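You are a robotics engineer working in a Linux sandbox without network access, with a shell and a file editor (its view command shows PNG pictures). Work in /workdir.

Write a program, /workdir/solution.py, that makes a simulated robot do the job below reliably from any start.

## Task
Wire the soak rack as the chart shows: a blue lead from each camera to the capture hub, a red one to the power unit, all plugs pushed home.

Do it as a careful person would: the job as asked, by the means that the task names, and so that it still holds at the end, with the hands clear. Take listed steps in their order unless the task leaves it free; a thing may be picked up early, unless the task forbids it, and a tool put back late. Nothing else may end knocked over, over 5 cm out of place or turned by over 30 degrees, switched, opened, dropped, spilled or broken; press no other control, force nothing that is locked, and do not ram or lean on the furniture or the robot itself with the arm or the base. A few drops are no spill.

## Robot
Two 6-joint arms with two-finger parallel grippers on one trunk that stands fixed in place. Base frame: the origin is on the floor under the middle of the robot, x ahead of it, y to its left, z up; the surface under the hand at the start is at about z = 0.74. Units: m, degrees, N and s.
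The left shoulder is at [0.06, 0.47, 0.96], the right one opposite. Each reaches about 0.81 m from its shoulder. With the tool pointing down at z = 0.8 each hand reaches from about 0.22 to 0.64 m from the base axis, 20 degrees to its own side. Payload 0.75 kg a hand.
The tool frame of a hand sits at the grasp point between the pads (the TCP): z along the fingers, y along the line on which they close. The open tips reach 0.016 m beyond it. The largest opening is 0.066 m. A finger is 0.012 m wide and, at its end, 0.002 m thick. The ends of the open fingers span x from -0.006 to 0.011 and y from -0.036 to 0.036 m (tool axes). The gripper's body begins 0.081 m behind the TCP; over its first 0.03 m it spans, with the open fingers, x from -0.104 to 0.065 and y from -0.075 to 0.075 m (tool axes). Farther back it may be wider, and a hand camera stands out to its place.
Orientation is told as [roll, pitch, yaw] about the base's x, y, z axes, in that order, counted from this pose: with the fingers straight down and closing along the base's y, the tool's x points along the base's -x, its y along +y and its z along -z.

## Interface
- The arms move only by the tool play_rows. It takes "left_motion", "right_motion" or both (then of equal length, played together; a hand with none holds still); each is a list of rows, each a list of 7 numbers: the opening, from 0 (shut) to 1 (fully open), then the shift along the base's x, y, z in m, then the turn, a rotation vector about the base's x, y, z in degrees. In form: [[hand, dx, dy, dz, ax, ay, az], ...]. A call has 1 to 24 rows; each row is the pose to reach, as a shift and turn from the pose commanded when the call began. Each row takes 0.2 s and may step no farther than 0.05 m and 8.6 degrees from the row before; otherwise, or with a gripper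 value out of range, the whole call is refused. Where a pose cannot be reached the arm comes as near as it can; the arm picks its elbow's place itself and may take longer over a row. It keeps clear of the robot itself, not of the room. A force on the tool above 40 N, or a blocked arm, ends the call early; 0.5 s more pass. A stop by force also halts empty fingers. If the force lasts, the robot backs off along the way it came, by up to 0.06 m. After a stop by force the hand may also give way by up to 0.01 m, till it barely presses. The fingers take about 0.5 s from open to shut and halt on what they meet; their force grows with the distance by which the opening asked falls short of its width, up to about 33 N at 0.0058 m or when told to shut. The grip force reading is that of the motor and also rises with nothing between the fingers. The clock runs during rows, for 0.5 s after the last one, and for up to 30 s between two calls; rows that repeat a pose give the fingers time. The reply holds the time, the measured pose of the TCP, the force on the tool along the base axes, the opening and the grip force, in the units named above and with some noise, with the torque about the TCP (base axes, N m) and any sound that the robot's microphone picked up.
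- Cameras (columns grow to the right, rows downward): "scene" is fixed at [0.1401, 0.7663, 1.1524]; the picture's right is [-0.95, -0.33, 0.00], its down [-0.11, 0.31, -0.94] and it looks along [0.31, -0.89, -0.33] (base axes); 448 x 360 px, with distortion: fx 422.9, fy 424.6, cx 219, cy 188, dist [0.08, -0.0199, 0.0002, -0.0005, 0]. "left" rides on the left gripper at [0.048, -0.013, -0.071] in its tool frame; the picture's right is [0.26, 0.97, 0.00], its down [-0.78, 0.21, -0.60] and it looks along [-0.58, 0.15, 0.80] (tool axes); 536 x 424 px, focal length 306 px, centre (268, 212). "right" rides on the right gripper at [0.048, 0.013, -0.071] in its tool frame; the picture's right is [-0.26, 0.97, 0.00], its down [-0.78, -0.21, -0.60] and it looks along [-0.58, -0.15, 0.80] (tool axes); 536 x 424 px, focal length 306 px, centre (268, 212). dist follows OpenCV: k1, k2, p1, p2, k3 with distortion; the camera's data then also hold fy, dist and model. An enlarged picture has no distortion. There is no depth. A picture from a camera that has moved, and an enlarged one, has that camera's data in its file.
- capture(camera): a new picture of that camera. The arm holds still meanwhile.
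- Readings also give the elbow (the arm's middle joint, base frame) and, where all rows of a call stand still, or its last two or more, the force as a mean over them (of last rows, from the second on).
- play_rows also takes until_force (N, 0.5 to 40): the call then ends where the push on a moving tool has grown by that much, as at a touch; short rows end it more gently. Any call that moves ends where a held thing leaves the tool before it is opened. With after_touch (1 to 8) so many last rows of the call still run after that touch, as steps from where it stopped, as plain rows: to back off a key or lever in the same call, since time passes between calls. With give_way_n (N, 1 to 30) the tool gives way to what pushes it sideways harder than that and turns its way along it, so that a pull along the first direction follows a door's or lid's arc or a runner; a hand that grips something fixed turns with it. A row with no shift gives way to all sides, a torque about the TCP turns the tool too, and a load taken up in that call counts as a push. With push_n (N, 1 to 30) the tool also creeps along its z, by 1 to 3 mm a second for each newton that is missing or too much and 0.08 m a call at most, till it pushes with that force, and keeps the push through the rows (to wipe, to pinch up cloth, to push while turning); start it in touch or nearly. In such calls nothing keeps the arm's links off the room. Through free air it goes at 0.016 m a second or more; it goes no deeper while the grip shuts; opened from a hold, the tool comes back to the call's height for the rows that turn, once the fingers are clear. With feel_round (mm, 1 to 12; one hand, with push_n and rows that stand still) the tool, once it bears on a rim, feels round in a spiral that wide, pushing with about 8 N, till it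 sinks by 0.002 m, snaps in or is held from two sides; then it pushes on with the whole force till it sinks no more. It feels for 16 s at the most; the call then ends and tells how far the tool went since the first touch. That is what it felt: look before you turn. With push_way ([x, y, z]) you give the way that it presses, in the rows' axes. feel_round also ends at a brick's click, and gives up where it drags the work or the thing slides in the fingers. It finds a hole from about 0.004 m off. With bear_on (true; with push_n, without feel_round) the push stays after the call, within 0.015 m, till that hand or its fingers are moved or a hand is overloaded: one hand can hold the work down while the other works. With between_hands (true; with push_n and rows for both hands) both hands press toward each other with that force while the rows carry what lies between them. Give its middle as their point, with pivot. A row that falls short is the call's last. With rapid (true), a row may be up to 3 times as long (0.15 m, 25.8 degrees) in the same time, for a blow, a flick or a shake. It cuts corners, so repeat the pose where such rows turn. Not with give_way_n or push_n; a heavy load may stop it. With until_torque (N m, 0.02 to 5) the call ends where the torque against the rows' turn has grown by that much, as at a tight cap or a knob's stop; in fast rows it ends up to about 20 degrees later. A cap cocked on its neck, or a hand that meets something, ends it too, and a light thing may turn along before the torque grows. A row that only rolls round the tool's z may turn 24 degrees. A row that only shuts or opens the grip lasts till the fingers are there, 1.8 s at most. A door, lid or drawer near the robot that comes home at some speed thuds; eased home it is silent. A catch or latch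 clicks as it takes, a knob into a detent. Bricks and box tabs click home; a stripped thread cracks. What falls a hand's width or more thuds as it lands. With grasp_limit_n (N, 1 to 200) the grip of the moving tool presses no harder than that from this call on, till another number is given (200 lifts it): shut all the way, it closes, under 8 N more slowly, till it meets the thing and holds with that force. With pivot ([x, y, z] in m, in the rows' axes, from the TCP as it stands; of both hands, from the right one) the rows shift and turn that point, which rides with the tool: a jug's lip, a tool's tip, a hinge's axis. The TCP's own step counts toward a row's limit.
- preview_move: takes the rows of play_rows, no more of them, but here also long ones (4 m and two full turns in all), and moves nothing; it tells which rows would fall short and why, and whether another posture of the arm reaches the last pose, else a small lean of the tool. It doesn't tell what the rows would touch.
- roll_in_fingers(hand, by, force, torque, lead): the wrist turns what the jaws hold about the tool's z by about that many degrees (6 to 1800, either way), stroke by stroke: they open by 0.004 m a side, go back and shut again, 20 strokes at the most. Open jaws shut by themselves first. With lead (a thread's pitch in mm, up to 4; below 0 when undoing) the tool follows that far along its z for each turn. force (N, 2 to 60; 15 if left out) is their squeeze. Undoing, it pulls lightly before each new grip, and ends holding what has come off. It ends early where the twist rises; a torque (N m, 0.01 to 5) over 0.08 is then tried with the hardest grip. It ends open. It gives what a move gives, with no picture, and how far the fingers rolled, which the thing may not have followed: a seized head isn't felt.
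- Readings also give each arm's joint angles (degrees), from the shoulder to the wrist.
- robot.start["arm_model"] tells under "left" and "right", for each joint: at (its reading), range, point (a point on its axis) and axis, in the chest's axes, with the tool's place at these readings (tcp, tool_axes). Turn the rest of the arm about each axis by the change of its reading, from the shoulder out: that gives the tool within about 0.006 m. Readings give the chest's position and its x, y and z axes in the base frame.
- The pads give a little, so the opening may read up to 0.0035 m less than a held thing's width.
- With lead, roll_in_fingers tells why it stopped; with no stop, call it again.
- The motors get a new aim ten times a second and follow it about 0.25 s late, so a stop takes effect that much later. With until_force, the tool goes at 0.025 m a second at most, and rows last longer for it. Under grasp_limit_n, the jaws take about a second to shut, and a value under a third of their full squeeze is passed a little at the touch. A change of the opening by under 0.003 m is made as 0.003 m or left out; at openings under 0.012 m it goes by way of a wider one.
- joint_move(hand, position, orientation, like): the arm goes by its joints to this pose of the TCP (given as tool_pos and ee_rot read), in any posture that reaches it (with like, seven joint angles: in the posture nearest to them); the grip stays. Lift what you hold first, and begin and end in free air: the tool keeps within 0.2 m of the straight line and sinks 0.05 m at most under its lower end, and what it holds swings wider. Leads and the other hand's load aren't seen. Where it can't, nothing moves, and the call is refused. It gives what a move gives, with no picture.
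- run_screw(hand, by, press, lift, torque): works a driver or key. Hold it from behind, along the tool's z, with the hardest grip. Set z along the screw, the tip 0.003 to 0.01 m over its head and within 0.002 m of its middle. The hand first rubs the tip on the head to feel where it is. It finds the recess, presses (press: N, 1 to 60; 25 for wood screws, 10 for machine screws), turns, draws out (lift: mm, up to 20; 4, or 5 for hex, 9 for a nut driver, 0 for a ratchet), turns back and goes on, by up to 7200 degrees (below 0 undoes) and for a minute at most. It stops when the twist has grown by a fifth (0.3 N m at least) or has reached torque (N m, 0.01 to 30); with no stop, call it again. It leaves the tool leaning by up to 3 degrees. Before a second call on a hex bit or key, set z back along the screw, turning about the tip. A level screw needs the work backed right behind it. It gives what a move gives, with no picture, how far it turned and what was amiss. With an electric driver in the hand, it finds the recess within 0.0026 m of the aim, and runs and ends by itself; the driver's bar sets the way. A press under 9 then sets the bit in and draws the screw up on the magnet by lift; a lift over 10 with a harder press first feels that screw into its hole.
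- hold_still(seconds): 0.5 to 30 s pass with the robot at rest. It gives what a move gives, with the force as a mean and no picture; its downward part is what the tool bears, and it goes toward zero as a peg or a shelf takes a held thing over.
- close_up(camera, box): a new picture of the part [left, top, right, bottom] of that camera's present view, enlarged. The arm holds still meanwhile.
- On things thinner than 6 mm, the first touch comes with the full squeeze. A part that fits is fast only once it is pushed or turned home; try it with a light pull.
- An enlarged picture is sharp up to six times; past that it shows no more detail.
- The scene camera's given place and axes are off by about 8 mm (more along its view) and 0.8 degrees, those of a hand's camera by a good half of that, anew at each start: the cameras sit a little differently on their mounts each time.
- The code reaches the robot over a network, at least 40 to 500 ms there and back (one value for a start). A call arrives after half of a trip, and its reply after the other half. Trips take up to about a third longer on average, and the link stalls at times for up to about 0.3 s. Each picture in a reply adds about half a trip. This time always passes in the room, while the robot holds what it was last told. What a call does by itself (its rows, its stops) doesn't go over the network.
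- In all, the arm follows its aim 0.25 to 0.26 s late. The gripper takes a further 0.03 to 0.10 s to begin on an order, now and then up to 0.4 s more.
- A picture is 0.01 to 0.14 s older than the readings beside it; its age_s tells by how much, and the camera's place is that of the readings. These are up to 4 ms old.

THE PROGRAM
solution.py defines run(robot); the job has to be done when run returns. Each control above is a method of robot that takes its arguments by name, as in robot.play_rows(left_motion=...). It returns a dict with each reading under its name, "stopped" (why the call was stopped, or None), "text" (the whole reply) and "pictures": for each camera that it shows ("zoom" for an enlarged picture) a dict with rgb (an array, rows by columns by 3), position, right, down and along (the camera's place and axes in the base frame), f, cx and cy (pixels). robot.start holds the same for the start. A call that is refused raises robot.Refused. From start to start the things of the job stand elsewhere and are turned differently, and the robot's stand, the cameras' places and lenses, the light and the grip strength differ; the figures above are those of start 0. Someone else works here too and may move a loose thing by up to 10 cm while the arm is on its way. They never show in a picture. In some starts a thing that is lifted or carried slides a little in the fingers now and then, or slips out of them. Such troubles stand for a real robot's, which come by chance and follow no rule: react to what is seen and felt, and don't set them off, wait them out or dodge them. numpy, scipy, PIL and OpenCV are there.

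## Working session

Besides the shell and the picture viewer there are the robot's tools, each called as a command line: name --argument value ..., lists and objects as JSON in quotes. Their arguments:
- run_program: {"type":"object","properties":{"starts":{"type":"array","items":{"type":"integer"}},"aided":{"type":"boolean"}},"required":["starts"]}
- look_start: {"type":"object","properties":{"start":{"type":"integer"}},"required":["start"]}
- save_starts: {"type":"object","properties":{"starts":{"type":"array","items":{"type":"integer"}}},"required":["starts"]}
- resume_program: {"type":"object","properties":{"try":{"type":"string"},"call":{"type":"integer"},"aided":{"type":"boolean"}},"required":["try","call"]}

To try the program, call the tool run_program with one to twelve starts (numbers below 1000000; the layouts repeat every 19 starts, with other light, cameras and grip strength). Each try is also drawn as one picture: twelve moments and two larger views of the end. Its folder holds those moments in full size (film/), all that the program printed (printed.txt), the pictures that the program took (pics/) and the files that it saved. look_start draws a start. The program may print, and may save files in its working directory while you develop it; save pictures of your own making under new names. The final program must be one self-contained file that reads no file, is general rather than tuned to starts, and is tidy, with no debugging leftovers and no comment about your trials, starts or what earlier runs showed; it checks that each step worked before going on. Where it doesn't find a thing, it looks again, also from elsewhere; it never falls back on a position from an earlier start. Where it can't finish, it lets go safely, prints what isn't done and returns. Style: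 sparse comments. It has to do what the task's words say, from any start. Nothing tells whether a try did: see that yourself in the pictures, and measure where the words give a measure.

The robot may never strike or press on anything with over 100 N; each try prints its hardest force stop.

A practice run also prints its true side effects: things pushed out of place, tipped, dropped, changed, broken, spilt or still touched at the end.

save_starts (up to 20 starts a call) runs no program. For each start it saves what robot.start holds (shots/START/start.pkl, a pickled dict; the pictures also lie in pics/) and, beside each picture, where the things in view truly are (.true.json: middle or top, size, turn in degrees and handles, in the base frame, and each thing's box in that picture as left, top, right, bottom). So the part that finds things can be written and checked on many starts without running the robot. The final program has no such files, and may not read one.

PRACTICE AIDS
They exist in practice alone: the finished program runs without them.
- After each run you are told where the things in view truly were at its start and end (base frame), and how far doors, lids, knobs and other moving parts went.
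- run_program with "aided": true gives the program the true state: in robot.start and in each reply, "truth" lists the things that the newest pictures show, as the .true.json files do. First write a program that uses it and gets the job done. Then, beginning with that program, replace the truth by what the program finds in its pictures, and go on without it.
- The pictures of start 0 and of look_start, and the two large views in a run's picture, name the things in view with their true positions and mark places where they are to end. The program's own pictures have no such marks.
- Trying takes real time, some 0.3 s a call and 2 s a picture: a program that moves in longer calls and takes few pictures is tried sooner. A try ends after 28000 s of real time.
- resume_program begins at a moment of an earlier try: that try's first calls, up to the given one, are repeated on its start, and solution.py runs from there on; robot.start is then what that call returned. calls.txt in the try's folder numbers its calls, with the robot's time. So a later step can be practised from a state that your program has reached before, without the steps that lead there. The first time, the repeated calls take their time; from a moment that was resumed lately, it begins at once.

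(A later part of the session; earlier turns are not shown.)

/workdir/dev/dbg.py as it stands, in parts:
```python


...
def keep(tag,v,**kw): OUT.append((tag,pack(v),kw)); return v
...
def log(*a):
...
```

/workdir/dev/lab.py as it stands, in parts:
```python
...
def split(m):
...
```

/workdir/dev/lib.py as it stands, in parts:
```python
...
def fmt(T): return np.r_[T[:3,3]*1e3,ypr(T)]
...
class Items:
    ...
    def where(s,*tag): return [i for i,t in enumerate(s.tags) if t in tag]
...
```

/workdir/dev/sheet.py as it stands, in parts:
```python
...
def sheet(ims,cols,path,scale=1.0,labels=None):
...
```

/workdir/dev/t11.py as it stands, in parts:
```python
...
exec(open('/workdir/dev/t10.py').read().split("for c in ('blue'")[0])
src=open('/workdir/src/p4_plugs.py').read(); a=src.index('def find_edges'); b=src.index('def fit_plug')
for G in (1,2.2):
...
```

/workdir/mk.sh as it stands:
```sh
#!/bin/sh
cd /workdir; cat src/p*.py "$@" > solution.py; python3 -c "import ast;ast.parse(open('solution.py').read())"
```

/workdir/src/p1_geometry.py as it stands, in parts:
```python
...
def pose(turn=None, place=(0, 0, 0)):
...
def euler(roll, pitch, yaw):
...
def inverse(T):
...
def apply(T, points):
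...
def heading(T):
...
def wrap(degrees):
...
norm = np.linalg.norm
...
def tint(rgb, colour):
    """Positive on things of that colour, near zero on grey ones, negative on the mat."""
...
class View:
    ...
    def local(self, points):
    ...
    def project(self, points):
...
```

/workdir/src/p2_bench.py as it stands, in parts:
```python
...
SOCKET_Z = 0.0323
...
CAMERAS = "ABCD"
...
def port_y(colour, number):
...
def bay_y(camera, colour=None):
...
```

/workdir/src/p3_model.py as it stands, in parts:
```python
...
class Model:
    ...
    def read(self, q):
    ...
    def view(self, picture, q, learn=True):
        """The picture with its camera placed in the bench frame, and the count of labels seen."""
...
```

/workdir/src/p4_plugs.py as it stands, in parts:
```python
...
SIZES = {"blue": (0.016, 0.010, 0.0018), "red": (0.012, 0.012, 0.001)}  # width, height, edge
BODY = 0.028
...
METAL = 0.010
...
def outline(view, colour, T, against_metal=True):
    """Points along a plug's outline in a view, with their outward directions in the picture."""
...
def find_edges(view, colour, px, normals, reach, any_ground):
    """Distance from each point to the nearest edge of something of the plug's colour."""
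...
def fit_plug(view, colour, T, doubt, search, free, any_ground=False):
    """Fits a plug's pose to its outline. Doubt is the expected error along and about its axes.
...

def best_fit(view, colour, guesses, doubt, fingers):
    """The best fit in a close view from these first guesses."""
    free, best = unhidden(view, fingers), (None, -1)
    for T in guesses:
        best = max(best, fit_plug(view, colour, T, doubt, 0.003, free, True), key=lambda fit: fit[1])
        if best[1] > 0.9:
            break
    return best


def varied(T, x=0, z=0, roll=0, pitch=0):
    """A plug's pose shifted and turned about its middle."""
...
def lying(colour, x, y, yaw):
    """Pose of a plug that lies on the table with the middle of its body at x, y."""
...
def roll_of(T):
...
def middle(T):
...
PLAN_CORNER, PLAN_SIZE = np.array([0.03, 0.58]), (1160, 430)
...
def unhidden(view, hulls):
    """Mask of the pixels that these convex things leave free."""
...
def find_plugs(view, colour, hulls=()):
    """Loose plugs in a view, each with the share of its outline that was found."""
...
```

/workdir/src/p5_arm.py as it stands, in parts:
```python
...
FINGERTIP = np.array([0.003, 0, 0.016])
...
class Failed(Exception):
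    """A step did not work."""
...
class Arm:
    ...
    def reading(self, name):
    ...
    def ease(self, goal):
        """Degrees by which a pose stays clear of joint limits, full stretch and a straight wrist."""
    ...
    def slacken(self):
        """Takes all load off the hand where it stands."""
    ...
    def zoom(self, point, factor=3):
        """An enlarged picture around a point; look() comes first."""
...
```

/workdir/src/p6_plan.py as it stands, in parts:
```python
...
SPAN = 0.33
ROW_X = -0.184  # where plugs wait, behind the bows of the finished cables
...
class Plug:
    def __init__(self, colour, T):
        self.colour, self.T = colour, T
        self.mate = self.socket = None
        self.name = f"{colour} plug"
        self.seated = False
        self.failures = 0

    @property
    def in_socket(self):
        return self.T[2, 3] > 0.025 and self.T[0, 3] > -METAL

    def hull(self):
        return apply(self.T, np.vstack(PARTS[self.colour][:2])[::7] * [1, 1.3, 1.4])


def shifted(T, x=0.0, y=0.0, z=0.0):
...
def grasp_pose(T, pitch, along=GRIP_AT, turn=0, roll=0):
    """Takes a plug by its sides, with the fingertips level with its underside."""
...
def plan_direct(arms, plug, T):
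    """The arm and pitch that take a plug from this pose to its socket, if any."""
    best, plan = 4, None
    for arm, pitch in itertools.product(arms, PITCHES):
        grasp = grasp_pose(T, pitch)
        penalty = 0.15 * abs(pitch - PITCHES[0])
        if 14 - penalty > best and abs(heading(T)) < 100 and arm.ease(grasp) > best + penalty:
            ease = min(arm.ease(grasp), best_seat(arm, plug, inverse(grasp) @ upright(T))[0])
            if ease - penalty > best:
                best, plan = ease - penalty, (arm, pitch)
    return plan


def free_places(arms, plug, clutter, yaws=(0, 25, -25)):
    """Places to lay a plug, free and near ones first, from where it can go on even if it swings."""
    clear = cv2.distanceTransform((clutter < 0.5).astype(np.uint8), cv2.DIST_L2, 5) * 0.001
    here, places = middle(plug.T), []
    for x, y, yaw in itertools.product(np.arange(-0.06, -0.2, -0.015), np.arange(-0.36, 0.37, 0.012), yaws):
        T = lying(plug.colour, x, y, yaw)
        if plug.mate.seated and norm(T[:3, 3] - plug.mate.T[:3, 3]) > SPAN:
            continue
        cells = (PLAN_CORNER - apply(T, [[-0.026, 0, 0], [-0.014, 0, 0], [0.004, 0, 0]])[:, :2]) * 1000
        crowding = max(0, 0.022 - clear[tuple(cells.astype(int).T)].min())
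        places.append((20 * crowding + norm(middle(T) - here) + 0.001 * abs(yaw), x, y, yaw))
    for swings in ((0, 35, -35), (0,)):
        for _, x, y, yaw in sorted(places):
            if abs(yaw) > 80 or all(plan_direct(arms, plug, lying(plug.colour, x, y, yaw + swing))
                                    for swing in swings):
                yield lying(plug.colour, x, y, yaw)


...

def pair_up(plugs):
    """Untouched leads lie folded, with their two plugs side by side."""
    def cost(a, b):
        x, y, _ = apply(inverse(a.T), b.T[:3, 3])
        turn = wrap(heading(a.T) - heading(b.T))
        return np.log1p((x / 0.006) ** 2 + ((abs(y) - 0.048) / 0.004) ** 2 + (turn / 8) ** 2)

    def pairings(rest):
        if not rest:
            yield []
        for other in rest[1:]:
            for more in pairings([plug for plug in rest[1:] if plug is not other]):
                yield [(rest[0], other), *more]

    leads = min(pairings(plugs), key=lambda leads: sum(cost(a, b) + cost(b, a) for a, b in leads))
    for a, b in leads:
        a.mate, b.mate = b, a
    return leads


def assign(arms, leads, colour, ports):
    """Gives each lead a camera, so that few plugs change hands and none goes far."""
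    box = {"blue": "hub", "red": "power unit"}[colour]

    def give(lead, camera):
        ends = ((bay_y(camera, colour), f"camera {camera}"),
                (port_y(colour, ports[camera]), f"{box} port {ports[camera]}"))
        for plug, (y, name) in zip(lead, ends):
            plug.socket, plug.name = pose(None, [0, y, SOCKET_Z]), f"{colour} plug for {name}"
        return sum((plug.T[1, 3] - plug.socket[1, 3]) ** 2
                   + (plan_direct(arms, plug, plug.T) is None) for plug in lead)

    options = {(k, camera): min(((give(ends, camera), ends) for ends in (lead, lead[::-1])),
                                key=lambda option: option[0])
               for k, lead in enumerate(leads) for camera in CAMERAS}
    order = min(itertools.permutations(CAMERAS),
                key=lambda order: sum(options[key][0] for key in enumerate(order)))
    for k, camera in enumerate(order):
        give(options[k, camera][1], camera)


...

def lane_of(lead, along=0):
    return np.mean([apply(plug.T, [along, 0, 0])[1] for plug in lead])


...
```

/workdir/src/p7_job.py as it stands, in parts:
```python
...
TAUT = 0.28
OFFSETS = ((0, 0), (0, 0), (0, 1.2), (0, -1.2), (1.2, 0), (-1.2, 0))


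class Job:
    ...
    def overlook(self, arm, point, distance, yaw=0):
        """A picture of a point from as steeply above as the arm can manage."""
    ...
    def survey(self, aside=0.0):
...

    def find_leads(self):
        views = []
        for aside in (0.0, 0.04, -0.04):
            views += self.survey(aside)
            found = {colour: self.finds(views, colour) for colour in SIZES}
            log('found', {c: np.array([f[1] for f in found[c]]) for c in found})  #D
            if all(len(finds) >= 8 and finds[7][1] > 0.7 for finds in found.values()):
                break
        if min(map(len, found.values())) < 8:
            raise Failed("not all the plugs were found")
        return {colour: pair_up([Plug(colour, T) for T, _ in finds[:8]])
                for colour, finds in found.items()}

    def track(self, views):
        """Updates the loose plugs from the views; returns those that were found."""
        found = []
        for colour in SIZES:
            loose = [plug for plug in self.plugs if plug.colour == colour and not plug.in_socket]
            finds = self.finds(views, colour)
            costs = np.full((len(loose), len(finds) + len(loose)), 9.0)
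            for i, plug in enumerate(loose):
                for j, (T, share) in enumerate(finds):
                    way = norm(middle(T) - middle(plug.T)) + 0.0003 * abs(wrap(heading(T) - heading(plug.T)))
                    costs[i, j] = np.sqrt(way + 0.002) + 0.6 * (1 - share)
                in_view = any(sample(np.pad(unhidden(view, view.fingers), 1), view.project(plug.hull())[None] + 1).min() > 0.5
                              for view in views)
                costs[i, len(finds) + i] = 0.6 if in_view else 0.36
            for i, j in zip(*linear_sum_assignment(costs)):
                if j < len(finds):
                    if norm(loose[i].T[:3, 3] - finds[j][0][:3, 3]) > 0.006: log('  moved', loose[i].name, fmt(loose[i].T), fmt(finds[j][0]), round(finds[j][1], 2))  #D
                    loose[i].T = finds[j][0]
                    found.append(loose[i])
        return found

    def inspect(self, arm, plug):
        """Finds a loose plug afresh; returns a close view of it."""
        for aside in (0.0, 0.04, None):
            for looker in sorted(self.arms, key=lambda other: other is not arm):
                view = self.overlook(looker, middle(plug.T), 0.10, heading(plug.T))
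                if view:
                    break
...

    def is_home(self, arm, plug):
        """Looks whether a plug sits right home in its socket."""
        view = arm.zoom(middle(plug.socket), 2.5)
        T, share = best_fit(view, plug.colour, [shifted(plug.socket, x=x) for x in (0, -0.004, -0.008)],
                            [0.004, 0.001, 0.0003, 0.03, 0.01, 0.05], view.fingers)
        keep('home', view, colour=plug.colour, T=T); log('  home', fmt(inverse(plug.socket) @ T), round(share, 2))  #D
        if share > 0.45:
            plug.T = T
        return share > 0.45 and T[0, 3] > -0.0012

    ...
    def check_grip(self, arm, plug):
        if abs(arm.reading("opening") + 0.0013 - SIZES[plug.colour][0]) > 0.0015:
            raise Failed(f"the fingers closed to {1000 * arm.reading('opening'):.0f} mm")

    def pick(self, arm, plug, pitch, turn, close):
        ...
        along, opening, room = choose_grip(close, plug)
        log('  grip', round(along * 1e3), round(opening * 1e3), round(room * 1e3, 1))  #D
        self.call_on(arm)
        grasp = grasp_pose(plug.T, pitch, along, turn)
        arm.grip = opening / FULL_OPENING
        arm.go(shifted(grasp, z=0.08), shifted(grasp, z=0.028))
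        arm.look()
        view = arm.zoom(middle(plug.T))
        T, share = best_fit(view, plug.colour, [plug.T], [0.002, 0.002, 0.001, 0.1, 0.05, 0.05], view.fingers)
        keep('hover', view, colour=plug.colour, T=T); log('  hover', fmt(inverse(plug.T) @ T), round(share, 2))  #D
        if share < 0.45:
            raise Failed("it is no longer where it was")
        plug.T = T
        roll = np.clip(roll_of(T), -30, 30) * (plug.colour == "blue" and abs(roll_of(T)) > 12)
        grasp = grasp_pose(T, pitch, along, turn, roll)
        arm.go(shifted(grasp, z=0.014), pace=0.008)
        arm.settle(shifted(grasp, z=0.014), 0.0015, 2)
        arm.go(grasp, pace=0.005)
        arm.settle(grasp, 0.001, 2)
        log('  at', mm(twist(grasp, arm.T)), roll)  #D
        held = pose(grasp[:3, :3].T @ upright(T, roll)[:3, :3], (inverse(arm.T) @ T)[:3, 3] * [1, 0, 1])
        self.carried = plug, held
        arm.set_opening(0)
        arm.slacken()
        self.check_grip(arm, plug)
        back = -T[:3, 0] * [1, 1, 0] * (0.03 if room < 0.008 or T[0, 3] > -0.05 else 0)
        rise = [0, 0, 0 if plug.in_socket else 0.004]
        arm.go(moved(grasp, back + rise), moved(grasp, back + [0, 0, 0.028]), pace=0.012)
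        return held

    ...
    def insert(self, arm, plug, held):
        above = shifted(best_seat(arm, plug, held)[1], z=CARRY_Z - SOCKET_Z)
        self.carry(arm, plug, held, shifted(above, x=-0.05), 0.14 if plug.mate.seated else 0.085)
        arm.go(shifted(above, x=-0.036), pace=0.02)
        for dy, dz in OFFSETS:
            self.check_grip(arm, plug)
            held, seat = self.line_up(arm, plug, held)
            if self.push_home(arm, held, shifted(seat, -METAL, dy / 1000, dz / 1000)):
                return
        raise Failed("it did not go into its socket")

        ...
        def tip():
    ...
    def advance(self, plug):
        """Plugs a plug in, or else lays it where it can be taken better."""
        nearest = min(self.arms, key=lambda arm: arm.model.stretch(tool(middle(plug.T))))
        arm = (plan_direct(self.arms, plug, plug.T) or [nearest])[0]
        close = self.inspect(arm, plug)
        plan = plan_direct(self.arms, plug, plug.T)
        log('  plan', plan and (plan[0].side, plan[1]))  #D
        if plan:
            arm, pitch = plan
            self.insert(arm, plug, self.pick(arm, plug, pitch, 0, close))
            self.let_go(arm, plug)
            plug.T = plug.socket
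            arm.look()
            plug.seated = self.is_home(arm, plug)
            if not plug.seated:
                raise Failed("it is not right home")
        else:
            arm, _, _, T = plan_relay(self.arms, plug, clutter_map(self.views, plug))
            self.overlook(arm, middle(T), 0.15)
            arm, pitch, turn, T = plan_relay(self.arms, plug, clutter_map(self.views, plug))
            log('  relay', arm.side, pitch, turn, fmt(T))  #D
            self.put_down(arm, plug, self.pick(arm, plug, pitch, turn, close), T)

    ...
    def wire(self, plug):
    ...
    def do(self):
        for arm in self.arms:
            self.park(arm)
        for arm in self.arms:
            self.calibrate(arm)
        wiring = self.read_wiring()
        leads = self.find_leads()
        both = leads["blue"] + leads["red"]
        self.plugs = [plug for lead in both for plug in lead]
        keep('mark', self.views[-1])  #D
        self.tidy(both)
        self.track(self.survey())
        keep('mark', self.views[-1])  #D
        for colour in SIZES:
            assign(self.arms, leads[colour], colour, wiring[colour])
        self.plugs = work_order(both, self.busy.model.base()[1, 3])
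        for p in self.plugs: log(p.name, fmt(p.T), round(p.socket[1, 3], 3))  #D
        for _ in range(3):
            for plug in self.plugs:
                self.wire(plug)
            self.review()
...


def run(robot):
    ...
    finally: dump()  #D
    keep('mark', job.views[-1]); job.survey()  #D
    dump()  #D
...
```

View /workdir/v/a.png

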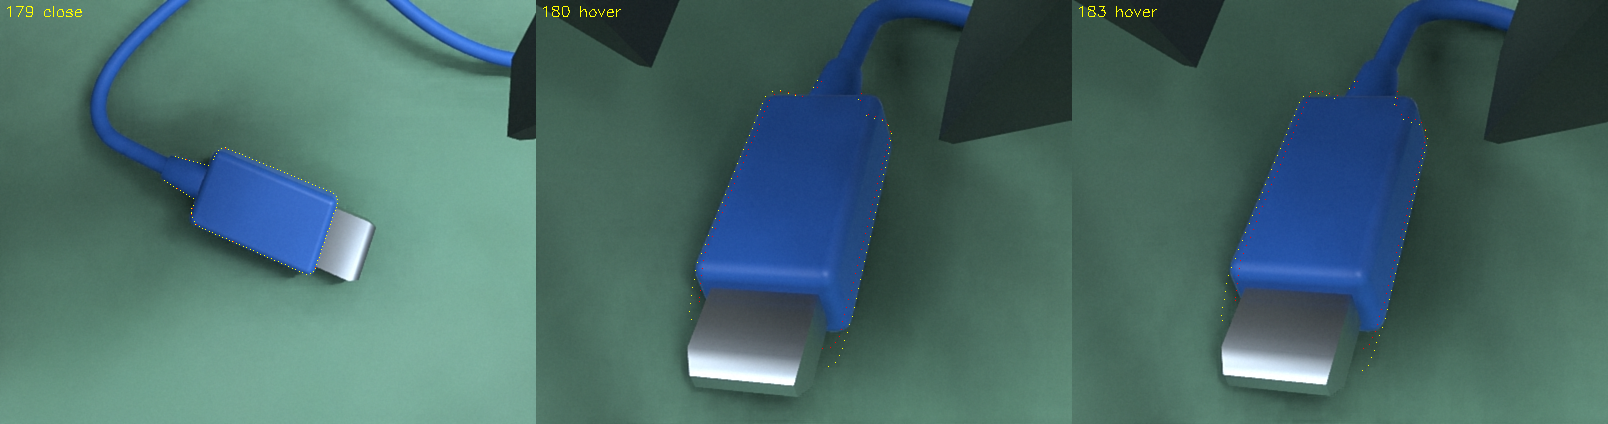

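```bash
cd /workdir && cat > dev/t33.py <<'E'
from lib import *
O=Items('015_start14'); ims=[];lab=[]
for i in (180,):
    t,v,kw=O[i]; T0=O[i-1][2].get('T',kw['T']); im=v.rgb.copy()
    p,n=outline(v,'blue',T0); px=v.project(p); sc=v.f/v.local(T0[:3,3])[2]
    e,u=find_edges(v,'blue',px,n,round(0.003*sc),True)
    for a,b,c,d in zip(px,n,e,u):
        cv2.circle(im,tuple(int(x) for x in a),2,(255,0,0),-1)
        if d: cv2.line(im,tuple(int(x) for x in a),tuple(int(x) for x in a+b*c),(255,255,0),1)
    ims.append(im[::-1,::-1]); lab.append(f'{i} {t}')
    ims.append(np.clip(128+400*tint(v.smooth,'blue'),0,255).astype(np.uint8)[::-1,::-1]); lab.append('tint')
    for s0 in (0.001,0.002,0.003): 
        T,s=fit_plug(v,'blue',T0,[0.002, 0.002, 0.001, 0.1, 0.05, 0.05],s0,unhidden(v,v.fingers),True); print(fmt(inverse(T0)@T),s)
sheet(ims,2,'/workdir/v/a.png',1.3,lab)
E
python dev/t33.py
```

```text
[ 2.4  0.7  1.9 -1.7  0.5  1.6] 0.21621621621621623
[ 2.2  0.7  1.8 -1.2  0.3  1.7] 0.22972972972972974
[ 2.   0.7  1.7 -1.2  0.2  1.8] 0.2
```

View /workdir/v/a.png

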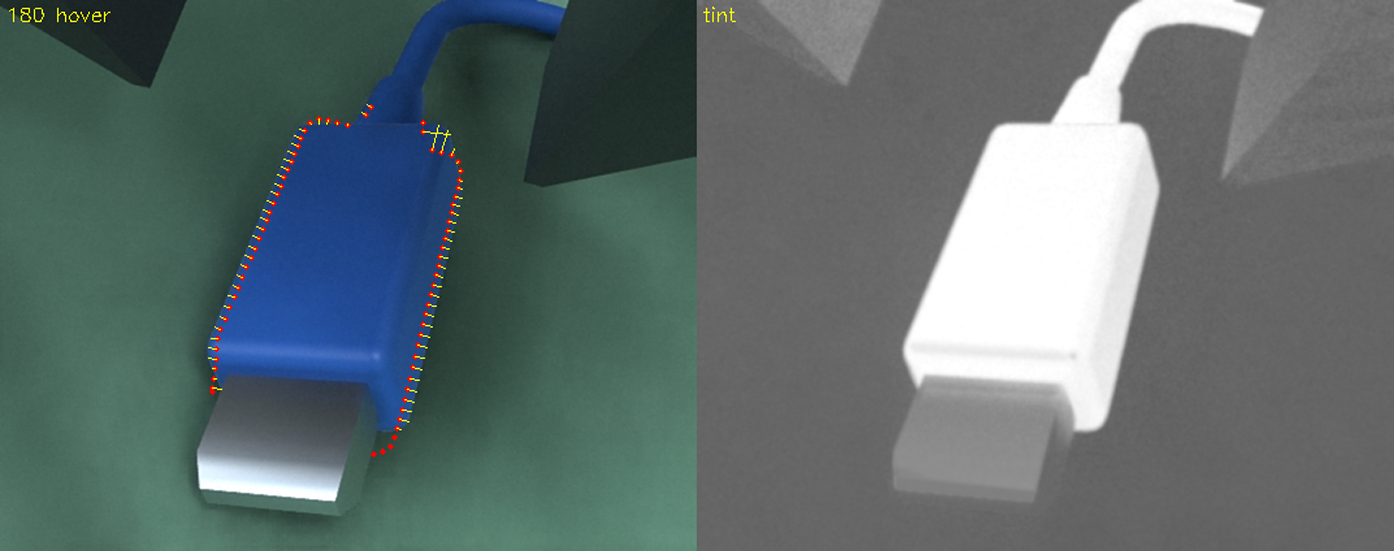

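```bash
cd /workdir && cat > dev/t33.py <<'E'
from lib import *
O=Items('015_start14')
for i in (176,180,183):
    t,v,kw=O[i]; _,c,ck=O[i-1]; T0=ck['T']; free=unhidden(v,v.fingers); print(t,fmt(T0))
    for pitch in (0,-12,-24,12):
      for z in (0,0.005):
        T,s=fit_plug(v,'blue',varied(T0,z=z,pitch=pitch),[0.004, 0.004, 0.004, 0.2, 0.2, 0.1],0.003,free,True)
        T2,s2=fit_plug(c,'blue',T,[0.002, 0.002, 0.0005, 0.02, 0.02, 0.05],0.003,unhidden(c,c.fingers),True)
        print('  ',pitch,z,fmt(T),round(s,2),fmt(T2),round(s2,2))
E
python dev/t33.py
```

```text
Traceback (most recent call last):
  File "/workdir/dev/t33.py", line 4, in <module>
    t,v,kw=O[i]; _,c,ck=O[i-1]; T0=ck['T']; free=unhidden(v,v.fingers); print(t,fmt(T0))
                                   ~~^^^^^
KeyError: 'T'
```

```bash
cd /workdir && sed -i 's/(176,180,183)/(177,180)/' dev/t33.py && python dev/t33.py
```

```text
hover [-156.3  271.     4.7   -0.1   -0.1  116.6]
   0 0 [-155.6  270.8    4.5    0.5    2.   116. ] 0.99 [-156.2  271.1    4.4    0.3    1.6  116. ] 0.99
   0 0.005 [-155.8  270.9    4.9   -0.     1.5  116.1] 1.0 [-156.3  271.     4.7   -0.2    1.2  116.2] 0.98
   -12 0 [-155.7  270.8    4.8    0.2    1.5  116.1] 1.0 [-156.3  271.     4.6   -0.     1.2  116.2] 0.99
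   -12 0.005 [-155.8  271.     5.1   -0.3    1.1  116.2] 1.0 [-156.4  271.     4.8   -0.5    0.9  116.3] 0.98
   -24 0 [-156.6  271.5    7.3   -4.    -2.5  116.9] 0.92 [-156.9  270.6    6.8   -3.8   -2.2  117.2] 0.98
   -24 0.005 [-155.6  269.9    7.6   -1.1   -7.1  117.2] 0.78 [-157.   270.6    7.3   -1.6   -6.2  118.5] 0.92
   12 0 [-155.6  270.8    4.4    0.6    2.3  116. ] 1.0 [-156.2  271.1    4.3    0.3    1.8  116. ] 0.99
   12 0.005 [-155.7  270.8    4.5    0.4    2.1  116. ] 1.0 [-156.2  271.1    4.4    0.2    1.7  116. ] 0.99
hover [-193.9  249.1    5.5   -2.8   -0.6 -137.6]
   0 0 [-194.1  248.7    6.9   18.1    0.2 -137.3] 1.0 [-193.9  249.     6.7   18.    -0.2 -137.2] 1.0
   0 0.005 [-195.   246.7   12.9   -4.3   -6.6 -136.2] 0.7 [-194.9  249.1   12.3   -2.6   -6.6 -138. ] 0.53
   -12 0 [-195.1  246.4   14.3   -4.1  -14.1 -135.7] 0.6 [-194.3  249.9   13.2   -1.6  -14.2 -139. ] 0.56
   -12 0.005 [-194.9  246.7   13.    -3.5   -7.1 -136.2] 0.73 [-194.9  249.2   12.3   -1.5   -7.1 -138.2] 0.52
   -24 0 [-195.1  246.4   14.6   -3.5  -14.8 -135.8] 0.68 [-194.4  249.9   13.4   -0.8  -14.7 -139.1] 0.61
   -24 0.005 [-195.2  246.3   14.7   -3.4  -14.7 -135.8] 0.63 [-194.4  249.9   13.5   -0.8  -14.6 -139.1] 0.6
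   12 0 [-197.2  244.7   11.9   -2.6   -2.8 -136.6] 0.71 [-195.5  248.7   11.3   -0.6   -2.8 -137.7] 0.49
   12 0.005 [-195.   246.8   12.2   -4.2   -3.2 -136.7] 0.68 [-194.9  248.9   11.7   -2.7   -3.4 -137.4] 0.54
```

```bash
cd /workdir && python - <<'E'
s=open('src/p4_plugs.py').read()
s=s.replace('''def best_fit(view, colour, guesses, doubt, fingers):
    """The best fit in a close view from these first guesses."""
    free, best = unhidden(view, fingers), (None, -1)
    for T in guesses:
        best = max(best, fit_plug(view, colour, T, doubt, 0.003, free, True), key=lambda fit: fit[1])
        if best[1] > 0.9:
            break
    return best
''','''def best_fit(view, colour, guesses, doubt, fingers, oddness=lambda T: 0):
    """The best fit in a close view from these first guesses; an odd pose has to fit better."""
    free, fits = unhidden(view, fingers), []
    for T in guesses:
        fits.append(fit_plug(view, colour, T, doubt, 0.003, free, True))
        if fits[-1][1] - oddness(fits[-1][0]) > 0.9:
            break
    return max(fits, key=lambda fit: fit[1] - oddness(fit[0]))


def refit(view, colour, T):
    """The fit of a loose plug near this pose; it may lean on a cable or be rolled by its own."""
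    def oddness(fit):
        return (colour == "blue") * abs(roll_of(fit)) / 500 + 8 * max(0, middle(fit)[2] - middle(T)[2] - 0.003)

    guesses = [varied(T, x=x) for x in (0, -0.004, 0.004)] + [varied(T, z=0.004)]
    if colour == "blue":
        guesses += [varied(T, z=0.002, roll=roll) for roll in (20, -20, 45, -45, 90)]
    return best_fit(view, colour, guesses, [0.004, 0.003, 0.002, 0.2, 0.1, 0.1], view.fingers, oddness)


def turned_round(T):
    return T @ pose(euler(0, 0, 180), [-BODY, 0, 0])
''')
open('src/p4_plugs.py','w').write(s)
E
cat > dev/t34.py <<'E'
from lib import *
for run in sys.argv[1:]:
    O=Items(run); t0=time.time(); rows=[]
    for i in O.where('close'):
        t,v,kw=O[i]; c=kw['colour']; _,o,_=O[i-1]
        f=[x for x in find_plugs(o,c) if norm(middle(x[0])-middle(kw['T']))<0.012]
        T0=f[0][0] if f else lying(c,*middle(kw['T'])[:2],heading(kw['T']))
        T,s=refit(v,c,T0); R,r=refit(v,c,turned_round(T0)); line=f'{i} {c} find {f[0][1] if f else 0:.2f} close {fmt(T)} {s:.2f} rev {r:.2f}'
        h=1; d=0
        if i+1<len(O) and O.tags[i+1]=='hover':
            _,hv,hk=O[i+1]; H,h=refit(hv,c,T); d=norm(middle(H)-middle(T)); line+=f' hover {fmt(inverse(T)@H)} {h:.2f}'
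        rows.append((s,r,h,d))
        if s<0.9 or s-r<0.12 or h<0.85 or d>0.002 or not f: print(line)
    print(run,len(rows),np.percentile(rows,[5,50,95],axis=0),time.time()-t0)
E
python dev/t34.py 015_start1 015_start14
```

```text
38 red find 1.00 close [ -44.8 -142.6    5.2    0.5    0.   -13. ] 0.98 rev 0.80 hover [ 0.2  0.3  2.3 -2.2 -0.2  0.2] 1.00
83 red find 1.00 close [-167.3  -17.5    4.9    3.5    0.1   -0. ] 1.00 rev 0.81 hover [-0.7 -0.   1.8  0.7  0.2  0. ] 1.00
257 blue find 0.88 close [-114.8  113.6    6.7    3.1    4.1  -32.6] 0.89 rev 0.77 hover [-0.1 -0.  -1.5 -2.8 -0.7 -0.1] 0.93
260 blue find 0.92 close [-111.6  112.3    4.2    1.9    1.8  -44.9] 0.82 rev 0.72 hover [ 0.8 -0.   0.8 -3.4 -2.9 -0.3] 0.96
285 blue find 0.72 close [-52.8 115.9  12.  -24.8  -8.7 -18.9] 0.72 rev 0.66 hover [ 0.2  0.8 -1.5 46.2  8.6  5.3] 0.56
295 blue find 0.00 close [ -9.6 115.    2.8   4.8   6.5 -15.1] 0.99 rev 0.82
015_start1 37 [[0.88 0.75 0.95 0.  ]
 [0.99 0.82 1.   0.  ]
 [1.   0.85 1.   0.  ]] 8.764198780059814
40 red find 1.00 close [-45.6 -75.9   5.9  -3.   -1.7 -18.3] 1.00 rev 0.79 hover [-0.3  0.4  2.5 -4.5  2.3 -0.2] 0.99
47 red find 1.00 close [ -94.  -274.1    4.6   -3.9   -0.6  -26. ] 0.98 rev 0.82 hover [-0.5  0.   2.4 -5.7  0.9 -0. ] 1.00
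50 red find 1.00 close [ -73.  -230.9    5.1    2.4   -1.1  -25.9] 0.98 rev 0.82 hover [-0.5  0.3  1.7 -2.2  1.3 -0.2] 1.00
54 red find 1.00 close [ -52.7 -307.     4.3    1.4    0.4    9. ] 0.98 rev 0.82 hover [-0.6  0.4  2.7  1.3  0.1 -0. ] 1.00
57 red find 1.00 close [ -45.1 -354.3    4.5    2.3    0.3    9.1] 0.98 rev 0.81 hover [-0.4  0.2  2.6 -1.4  0.2 -0.1] 1.00
81 red find 1.00 close [-138.7  -97.     4.6    3.8   -1.1    7. ] 0.98 rev 0.80 hover [-0.5  0.5  1.9  2.3  1.4 -0.4] 1.00
133 red find 1.00 close [-169.7  -75.8    4.1   11.8    0.4   -1.3] 0.98 rev 0.83 hover [-0.6  0.9  2.3 -0.5  0.4  0.1] 1.00
138 red find 1.00 close [-171.7 -139.8    5.    -0.4   -1.4  -57.3] 0.98 rev 0.80 hover [-0.3  0.1  1.7  4.3  1.7 -0.2] 0.99
159 red find 1.00 close [-167.8 -262.2    4.7   -4.    -1.3  -29.9] 0.98 rev 0.81 hover [ 0.1  0.1  2.   0.1  1.4 -0.1] 0.99
188 red find 1.00 close [-168.2 -355.9    4.6   -3.8    0.1   20.6] 0.98 rev 0.81 hover [-0.3  0.3  2.4 -1.6  0.2 -0.1] 0.99
193 red find 1.00 close [-186.9 -315.4    4.3    1.9   -0.1 -110.5] 1.00 rev 0.74 hover [0.9 0.1 2.  1.7 0.5 0.1] 1.00
202 red find 1.00 close [-200.8 -338.7    4.3    0.1   -0.4 -108. ] 1.00 rev 0.82 hover [ 0.   0.   1.9 -0.5  0.6  0.1] 1.00
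222 blue find 1.00 close [-193.9  249.     5.    -3.7    0.6 -137.4] 0.96 rev 0.75 hover [ 0.1  0.   2.2 22.5 -0.4  0.1] 1.00
261 blue find 1.00 close [-193.8  249.     5.    -3.9    0.5 -137.4] 0.95 rev 0.75 hover [ 0.2 -0.1  2.1 22.9 -0.4  0.1] 1.00
015_start14 50 [[0.93 0.74 0.98 0.  ]
 [0.99 0.82 1.   0.  ]
 [1.   0.85 1.   0.  ]] 10.6524817943573
```

```bash
cd /workdir && python - <<'E'
s=open('src/p6_plan.py').read()
def rep(a,b):
    global s
    assert s.count(a)==1,(s.count(a),a)
    s=s.replace(a,b)
rep("""        self.seated = False
        self.failures = 0
""","""        self.seated = False
""")
rep("""    def hull(self):""","""    @property
    def on_edge(self):
        return self.colour == "blue" and abs(roll_of(self.T)) > 55

    def hull(self):""")
rep("abs(heading(T)) < 100 and arm.ease","abs(heading(T)) < 155 and arm.ease")
a=s.index("def free_places"); b=s.index("def pair_up")
s=s[:a]+'''def free_places(arms, plug, clutter, yaws=(0, 25, -25), at_least=0.0):
    """Places to lay a plug, free and near ones first, from where it can go on even if it swings."""
    clear = cv2.distanceTransform((clutter < 0.5).astype(np.uint8), cv2.DIST_L2, 5) * 0.001
    here, places = middle(plug.T), []
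    for x, y, yaw in itertools.product(np.arange(-0.125, -0.21, -0.015), np.arange(-0.36, 0.37, 0.015), yaws):
        T = lying(plug.colour, x, y, yaw)
        way = norm((middle(T) - here)[:2])
        if way < at_least or plug.mate.seated and norm(T[:3, 3] - plug.mate.T[:3, 3]) > SPAN:
            continue
        cells = (PLAN_CORNER - apply(T, [[-0.026, 0, 0], [-0.014, 0, 0], [0.004, 0, 0]])[:, :2]) * 1000
        crowding = max(0, 0.022 - clear[tuple(cells.astype(int).T)].min())
        places.append((20 * crowding + way + 0.001 * abs(yaw), x, y, yaw))
    for swings in ((0, 35, -35), (0,)):
        for _, x, y, yaw in sorted(places):
            if all(plan_direct(arms, plug, lying(plug.colour, x, y, yaw + swing)) for swing in swings):
                yield lying(plug.colour, x, y, yaw)


def plan_relay(arms, plug, clutter):
    """The arm, pitch, turn of the hand and free place that bring a plug into better reach."""
    for turn, yaws in ((0, (0, 25, -25)), (180, np.sign(heading(plug.T)) * np.array([30, 70]))):
        grasps = [(arm, pitch) for pitch in (-20, -10, -30, 0, -40, 12) for arm in arms
                  if abs(wrap(heading(plug.T) + turn)) < 165
                  and arm.ease(grasp_pose(plug.T, pitch, turn=turn)) > 4]
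        for T in free_places(arms, plug, clutter, yaws, 0.03) if grasps else ():
            for arm, pitch in grasps:
                if arm.ease(grasp_pose(T, pitch, turn=turn)) > 4:
                    return arm, pitch, turn, T
    raise Failed("it lies out of reach")


'''+s[b:]
a=s.index("def assign"); b=s.index("def lane_of")
s=s[:a]+'''def assign(leads, colour, ports):
    """Gives each lead the camera whose sockets lie nearest, left plug to left socket."""
    box = {"blue": "hub", "red": "power unit"}[colour]
    wires = [sorted([(bay_y(camera, colour), f"camera {camera}"),
                     (port_y(colour, ports[camera]), f"{box} port {ports[camera]}")]) for camera in CAMERAS]
    leads = [sorted(lead, key=lambda plug: plug.T[1, 3]) for lead in leads]
    costs = [[abs(lane_of(lead) - wire[0][0]) ** 3 + abs(lane_of(lead) - wire[1][0]) ** 3 for wire in wires]
             for lead in leads]
    for i, j in zip(*linear_sum_assignment(costs)):
        for plug, (y, name) in zip(leads[i], wires[j]):
            plug.socket, plug.name = pose(None, [0, y, SOCKET_Z]), f"{colour} plug for {name}"


def work_order(leads, middle_y):
    """The plugs lead by lead: inner leads first, but last those whose slack will loop far back."""
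    def rank(lead):
        span = abs(lead[0].socket[1, 3] - lead[1].socket[1, 3])
        return span < 0.2, abs(lane_of(lead) - middle_y)

    def upset(first):
        """A lead's first plug should neither cross over the second nor drag it."""
        y, goal, mate = first.T[1, 3], first.socket[1, 3], first.mate.T[1, 3]
        beyond = np.sign(y - mate) * (goal - mate)
        return 25 * max(0, 0.02 - beyond) + 10 * max(0, beyond - 0.25) + abs(goal - y)

    return [plug for lead in sorted(leads, key=rank) for plug in sorted(lead, key=upset)]


'''+s[b:]
open('src/p6_plan.py','w').write(s)

s=open('src/p7_job.py').read()
rep("""OFFSETS = ((0, 0), (0, 0), (0, 1.2), (0, -1.2), (1.2, 0), (-1.2, 0))
""","""# Aims at a socket, in mm outward and up: a pushing hand drifts toward the robot's middle.
AIMS = ((0.7, 0.3), (0.7, 0.3), (1.8, 0.3), (0.7, 1.5), (-0.5, 0.3), (0.7, -0.9), (2.0, 1.5), (-1.6, 0.3))
""")
a=s.index("    def find_leads"); b=s.index("    def is_home")
s=s[:a]+'''    def find_leads(self):
        views = []
        for aside in (0.0, 0.04, -0.04, 0.02, -0.02):
            views += self.survey(aside)
            found = {colour: self.finds(views, colour) for colour in SIZES}
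            log('found', {c: np.array([f[1] for f in found[c]]) for c in found})  #D
            if any(len(finds) > 8 and finds[8][1] > 0.85 for finds in found.values()):
                views = []  # a plug has been moved between two pictures
            elif all(len(finds) >= 8 and finds[7][1] > 0.7 for finds in found.values()):
                break
        if min(map(len, found.values())) < 8:
            raise Failed("not all the plugs were found")
        return {colour: pair_up([Plug(colour, T) for T, _ in finds[:8]])
                for colour, finds in found.items()}

    def track(self, views, reach=0.045):
        """Follows the loose plugs as far as reach in the views; returns those that were found."""
        found = []
        for colour in SIZES:
            loose = [plug for plug in self.plugs if plug.colour == colour and not plug.in_socket]
            finds = self.finds(views, colour)
            if not loose or not finds:
                continue
            ways = np.array([[norm(middle(T) - middle(plug.T)) for T, _ in finds] for plug in loose])
            allowed = ways < np.where(ways.min(0) < 0.008, 0.008, reach)
            costs = np.sqrt(ways + 0.002) + [0.6 * (1 - share) for _, share in finds]
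            for i, j in zip(*linear_sum_assignment(np.where(allowed, costs, 0.9))):
                if allowed[i, j]:
                    found.append(loose[i])
                    if ways[i, j] > 0.006: log('  moved', loose[i].name, fmt(loose[i].T), fmt(finds[j][0]), round(finds[j][1], 2))  #D
                    if finds[j][1] > 0.85 or ways[i, j] > 0.008:
                        loose[i].T = finds[j][0]
        return found

    def look_closely(self, arm, plug):
        """Finds a loose plug near where it was; returns a close view of it, if it is there."""
        for looker in sorted(self.arms, key=lambda other: other is not arm):
            view = self.overlook(looker, middle(plug.T), 0.10, heading(plug.T))
            if not view:
                continue
            keep('over', view)  #D
            likely = plug in self.track([view]) or plug.in_socket
            close = looker.zoom(middle(plug.T), 2.5)
            T, share = max((refit(close, plug.colour, T) for T in (plug.T, turned_round(plug.T))),
                           key=lambda fit: fit[1])
            keep('close', close, colour=plug.colour, T=T); log('  close', fmt(T), round(share, 2), likely)  #D
            taken = any(norm(middle(other.T) - middle(T)) < 0.009 for other in self.plugs if other is not plug)
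            if share > (0.55 if likely else 0.7) and not taken:
                plug.T = T
                return close
            break
        return None

    def inspect(self, arm, plug):
        """Finds a loose plug afresh, wherever it has got to; returns a close view of it."""
        for aside in (0.0, 0.04, None):
            close = self.look_closely(arm, plug)
            if close:
                return close
            if plug.in_socket:
                plug.T = lying(plug.colour, -0.035, plug.T[1, 3], 0)
            if aside is not None:
                self.track(self.survey(aside), 0.4)
        raise Failed("it was not found")

'''+s[b:]
rep("""        if abs(arm.reading("opening") + 0.0013 - SIZES[plug.colour][0]) > 0.0015:""",
"""        if abs(arm.reading("opening") + 0.0013 - SIZES[plug.colour][int(plug.on_edge)]) > 0.0015:""")
rep("""        T, share = best_fit(view, plug.colour, [plug.T], [0.002, 0.002, 0.001, 0.1, 0.05, 0.05], view.fingers)
""","""        T, share = refit(view, plug.colour, plug.T)
""")
rep("""        if share < 0.45:
            raise Failed("it is no longer""","""        if share < 0.5:
            raise Failed("it is no longer""")
rep("""(plug.colour == "blue" and abs(roll_of(T)) > 12)
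        grasp = grasp_pose(T, pitch, along, turn, roll)
""","""(plug.colour == "blue" and 12 < abs(roll_of(T)) <= 55)
        grasp = grasp_pose(T, pitch, along, turn, roll)
        if room < 0:  # a fingertip has to stay above a cable
            grasp = shifted(grasp, z=np.clip(0.006 - apply(grasp, FINGERTIP)[2], 0, 0.0025))
""")
rep("""        for dy, dz in OFFSETS:""","""        for outward, up in AIMS:""")
rep("shifted(seat, -METAL, dy / 1000, dz / 1000)","shifted(seat, -METAL, arm.sign * outward / 1000, up / 1000)")
rep("""        arm.slacken()
        return depth""","""        arm.slacken()
        log('    slack', tip() * 1e3)  #D
        return depth""")
rep("""        plan = plan_direct(self.arms, plug, plug.T)
        log(""","""        plan = not plug.on_edge and plan_direct(self.arms, plug, plug.T)
        log(""")
rep("""        self.track(self.survey())
""","""        self.track(self.survey(), 0.4)
""")
rep("assign(self.arms, leads[colour], colour, wiring[colour])","assign(leads[colour], colour, wiring[colour])")
rep("""    keep('mark', job.views[-1]); job.survey()  #D""","""    if job.views: keep('mark', job.views[-1]); job.survey()  #D""")
open('src/p7_job.py','w').write(s)
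E
cat > dev/t35.py <<'E'
from lib import *
for lanes in ([.06,.15,.25,.35],[.02,.11,.2,.29],[.1,.19,.28,.38],[0.0,0.09,0.18,0.38]):
    leads={}
    for c,sg in(('blue',1),('red',-1)):
        leads[c]=pair_up([Plug(c,lying(c,ROW_X,sg*y+d,0)) for y in lanes for d in(.023,-.023)])
        assign(leads[c],c,dict(zip('ABCD',(3,1,2,4) if c=='blue' else (1,3,4,2))))
    print([(p.name[:4]+p.name.split('for')[1].replace('power unit port','').replace('hub port','').replace('camera',''),round(p.T[1,3],2)) for p in work_order(leads['blue']+leads['red'],0)])
E
python dev/t35.py | sed 's/np.float64//g'
```

```text
[('blue  4', (0.08)), ('blue  D', (0.04)), ('red   1', (-0.08)), ('red   A', (-0.04)), ('blue  2', (0.17)), ('blue  C', (0.13)), ('red   3', (-0.17)), ('red   B', (-0.13)), ('blue  1', (0.27)), ('blue  B', (0.23)), ('red   4', (-0.27)), ('red   C', (-0.23)), ('blue  A', (0.33)), ('blue  3', (0.37)), ('red   D', (-0.33)), ('red   2', (-0.37))]
[('blue  D', (-0.0)), ('blue  4', (0.04)), ('red   A', (0.0)), ('red   1', (-0.04)), ('blue  C', (0.09)), ('blue  2', (0.13)), ('red   B', (-0.09)), ('red   3', (-0.13)), ('blue  1', (0.22)), ('blue  B', (0.18)), ('red   4', (-0.22)), ('red   C', (-0.18)), ('blue  A', (0.27)), ('blue  3', (0.31)), ('red   D', (-0.27)), ('red   2', (-0.31))]
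[('blue  4', (0.12)), ('blue  D', (0.08)), ('red   1', (-0.12)), ('red   A', (-0.08)), ('blue  2', (0.21)), ('blue  C', (0.17)), ('red   3', (-0.21)), ('red   B', (-0.17)), ('blue  1', (0.3)), ('blue  B', (0.26)), ('red   4', (-0.3)), ('red   C', (-0.26)), ('blue  A', (0.36)), ('blue  3', (0.4)), ('red   D', (-0.36)), ('red   2', (-0.4))]
[('blue  D', (-0.02)), ('blue  4', (0.02)), ('red   A', (0.02)), ('red   1', (-0.02)), ('blue  C', (0.07)), ('blue  2', (0.11)), ('red   B', (-0.07)), ('red   3', (-0.11)), ('blue  1', (0.2)), ('blue  B', (0.16)), ('red   4', (-0.2)), ('red   C', (-0.16)), ('blue  A', (0.36)), ('blue  3', (0.4)), ('red   D', (-0.36)), ('red   2', (-0.4))]
```

```bash
cd /workdir && ./mk.sh dev/dbg.py && python -m pyflakes solution.py 2>/dev/null | head
```

```text
(no output)
```

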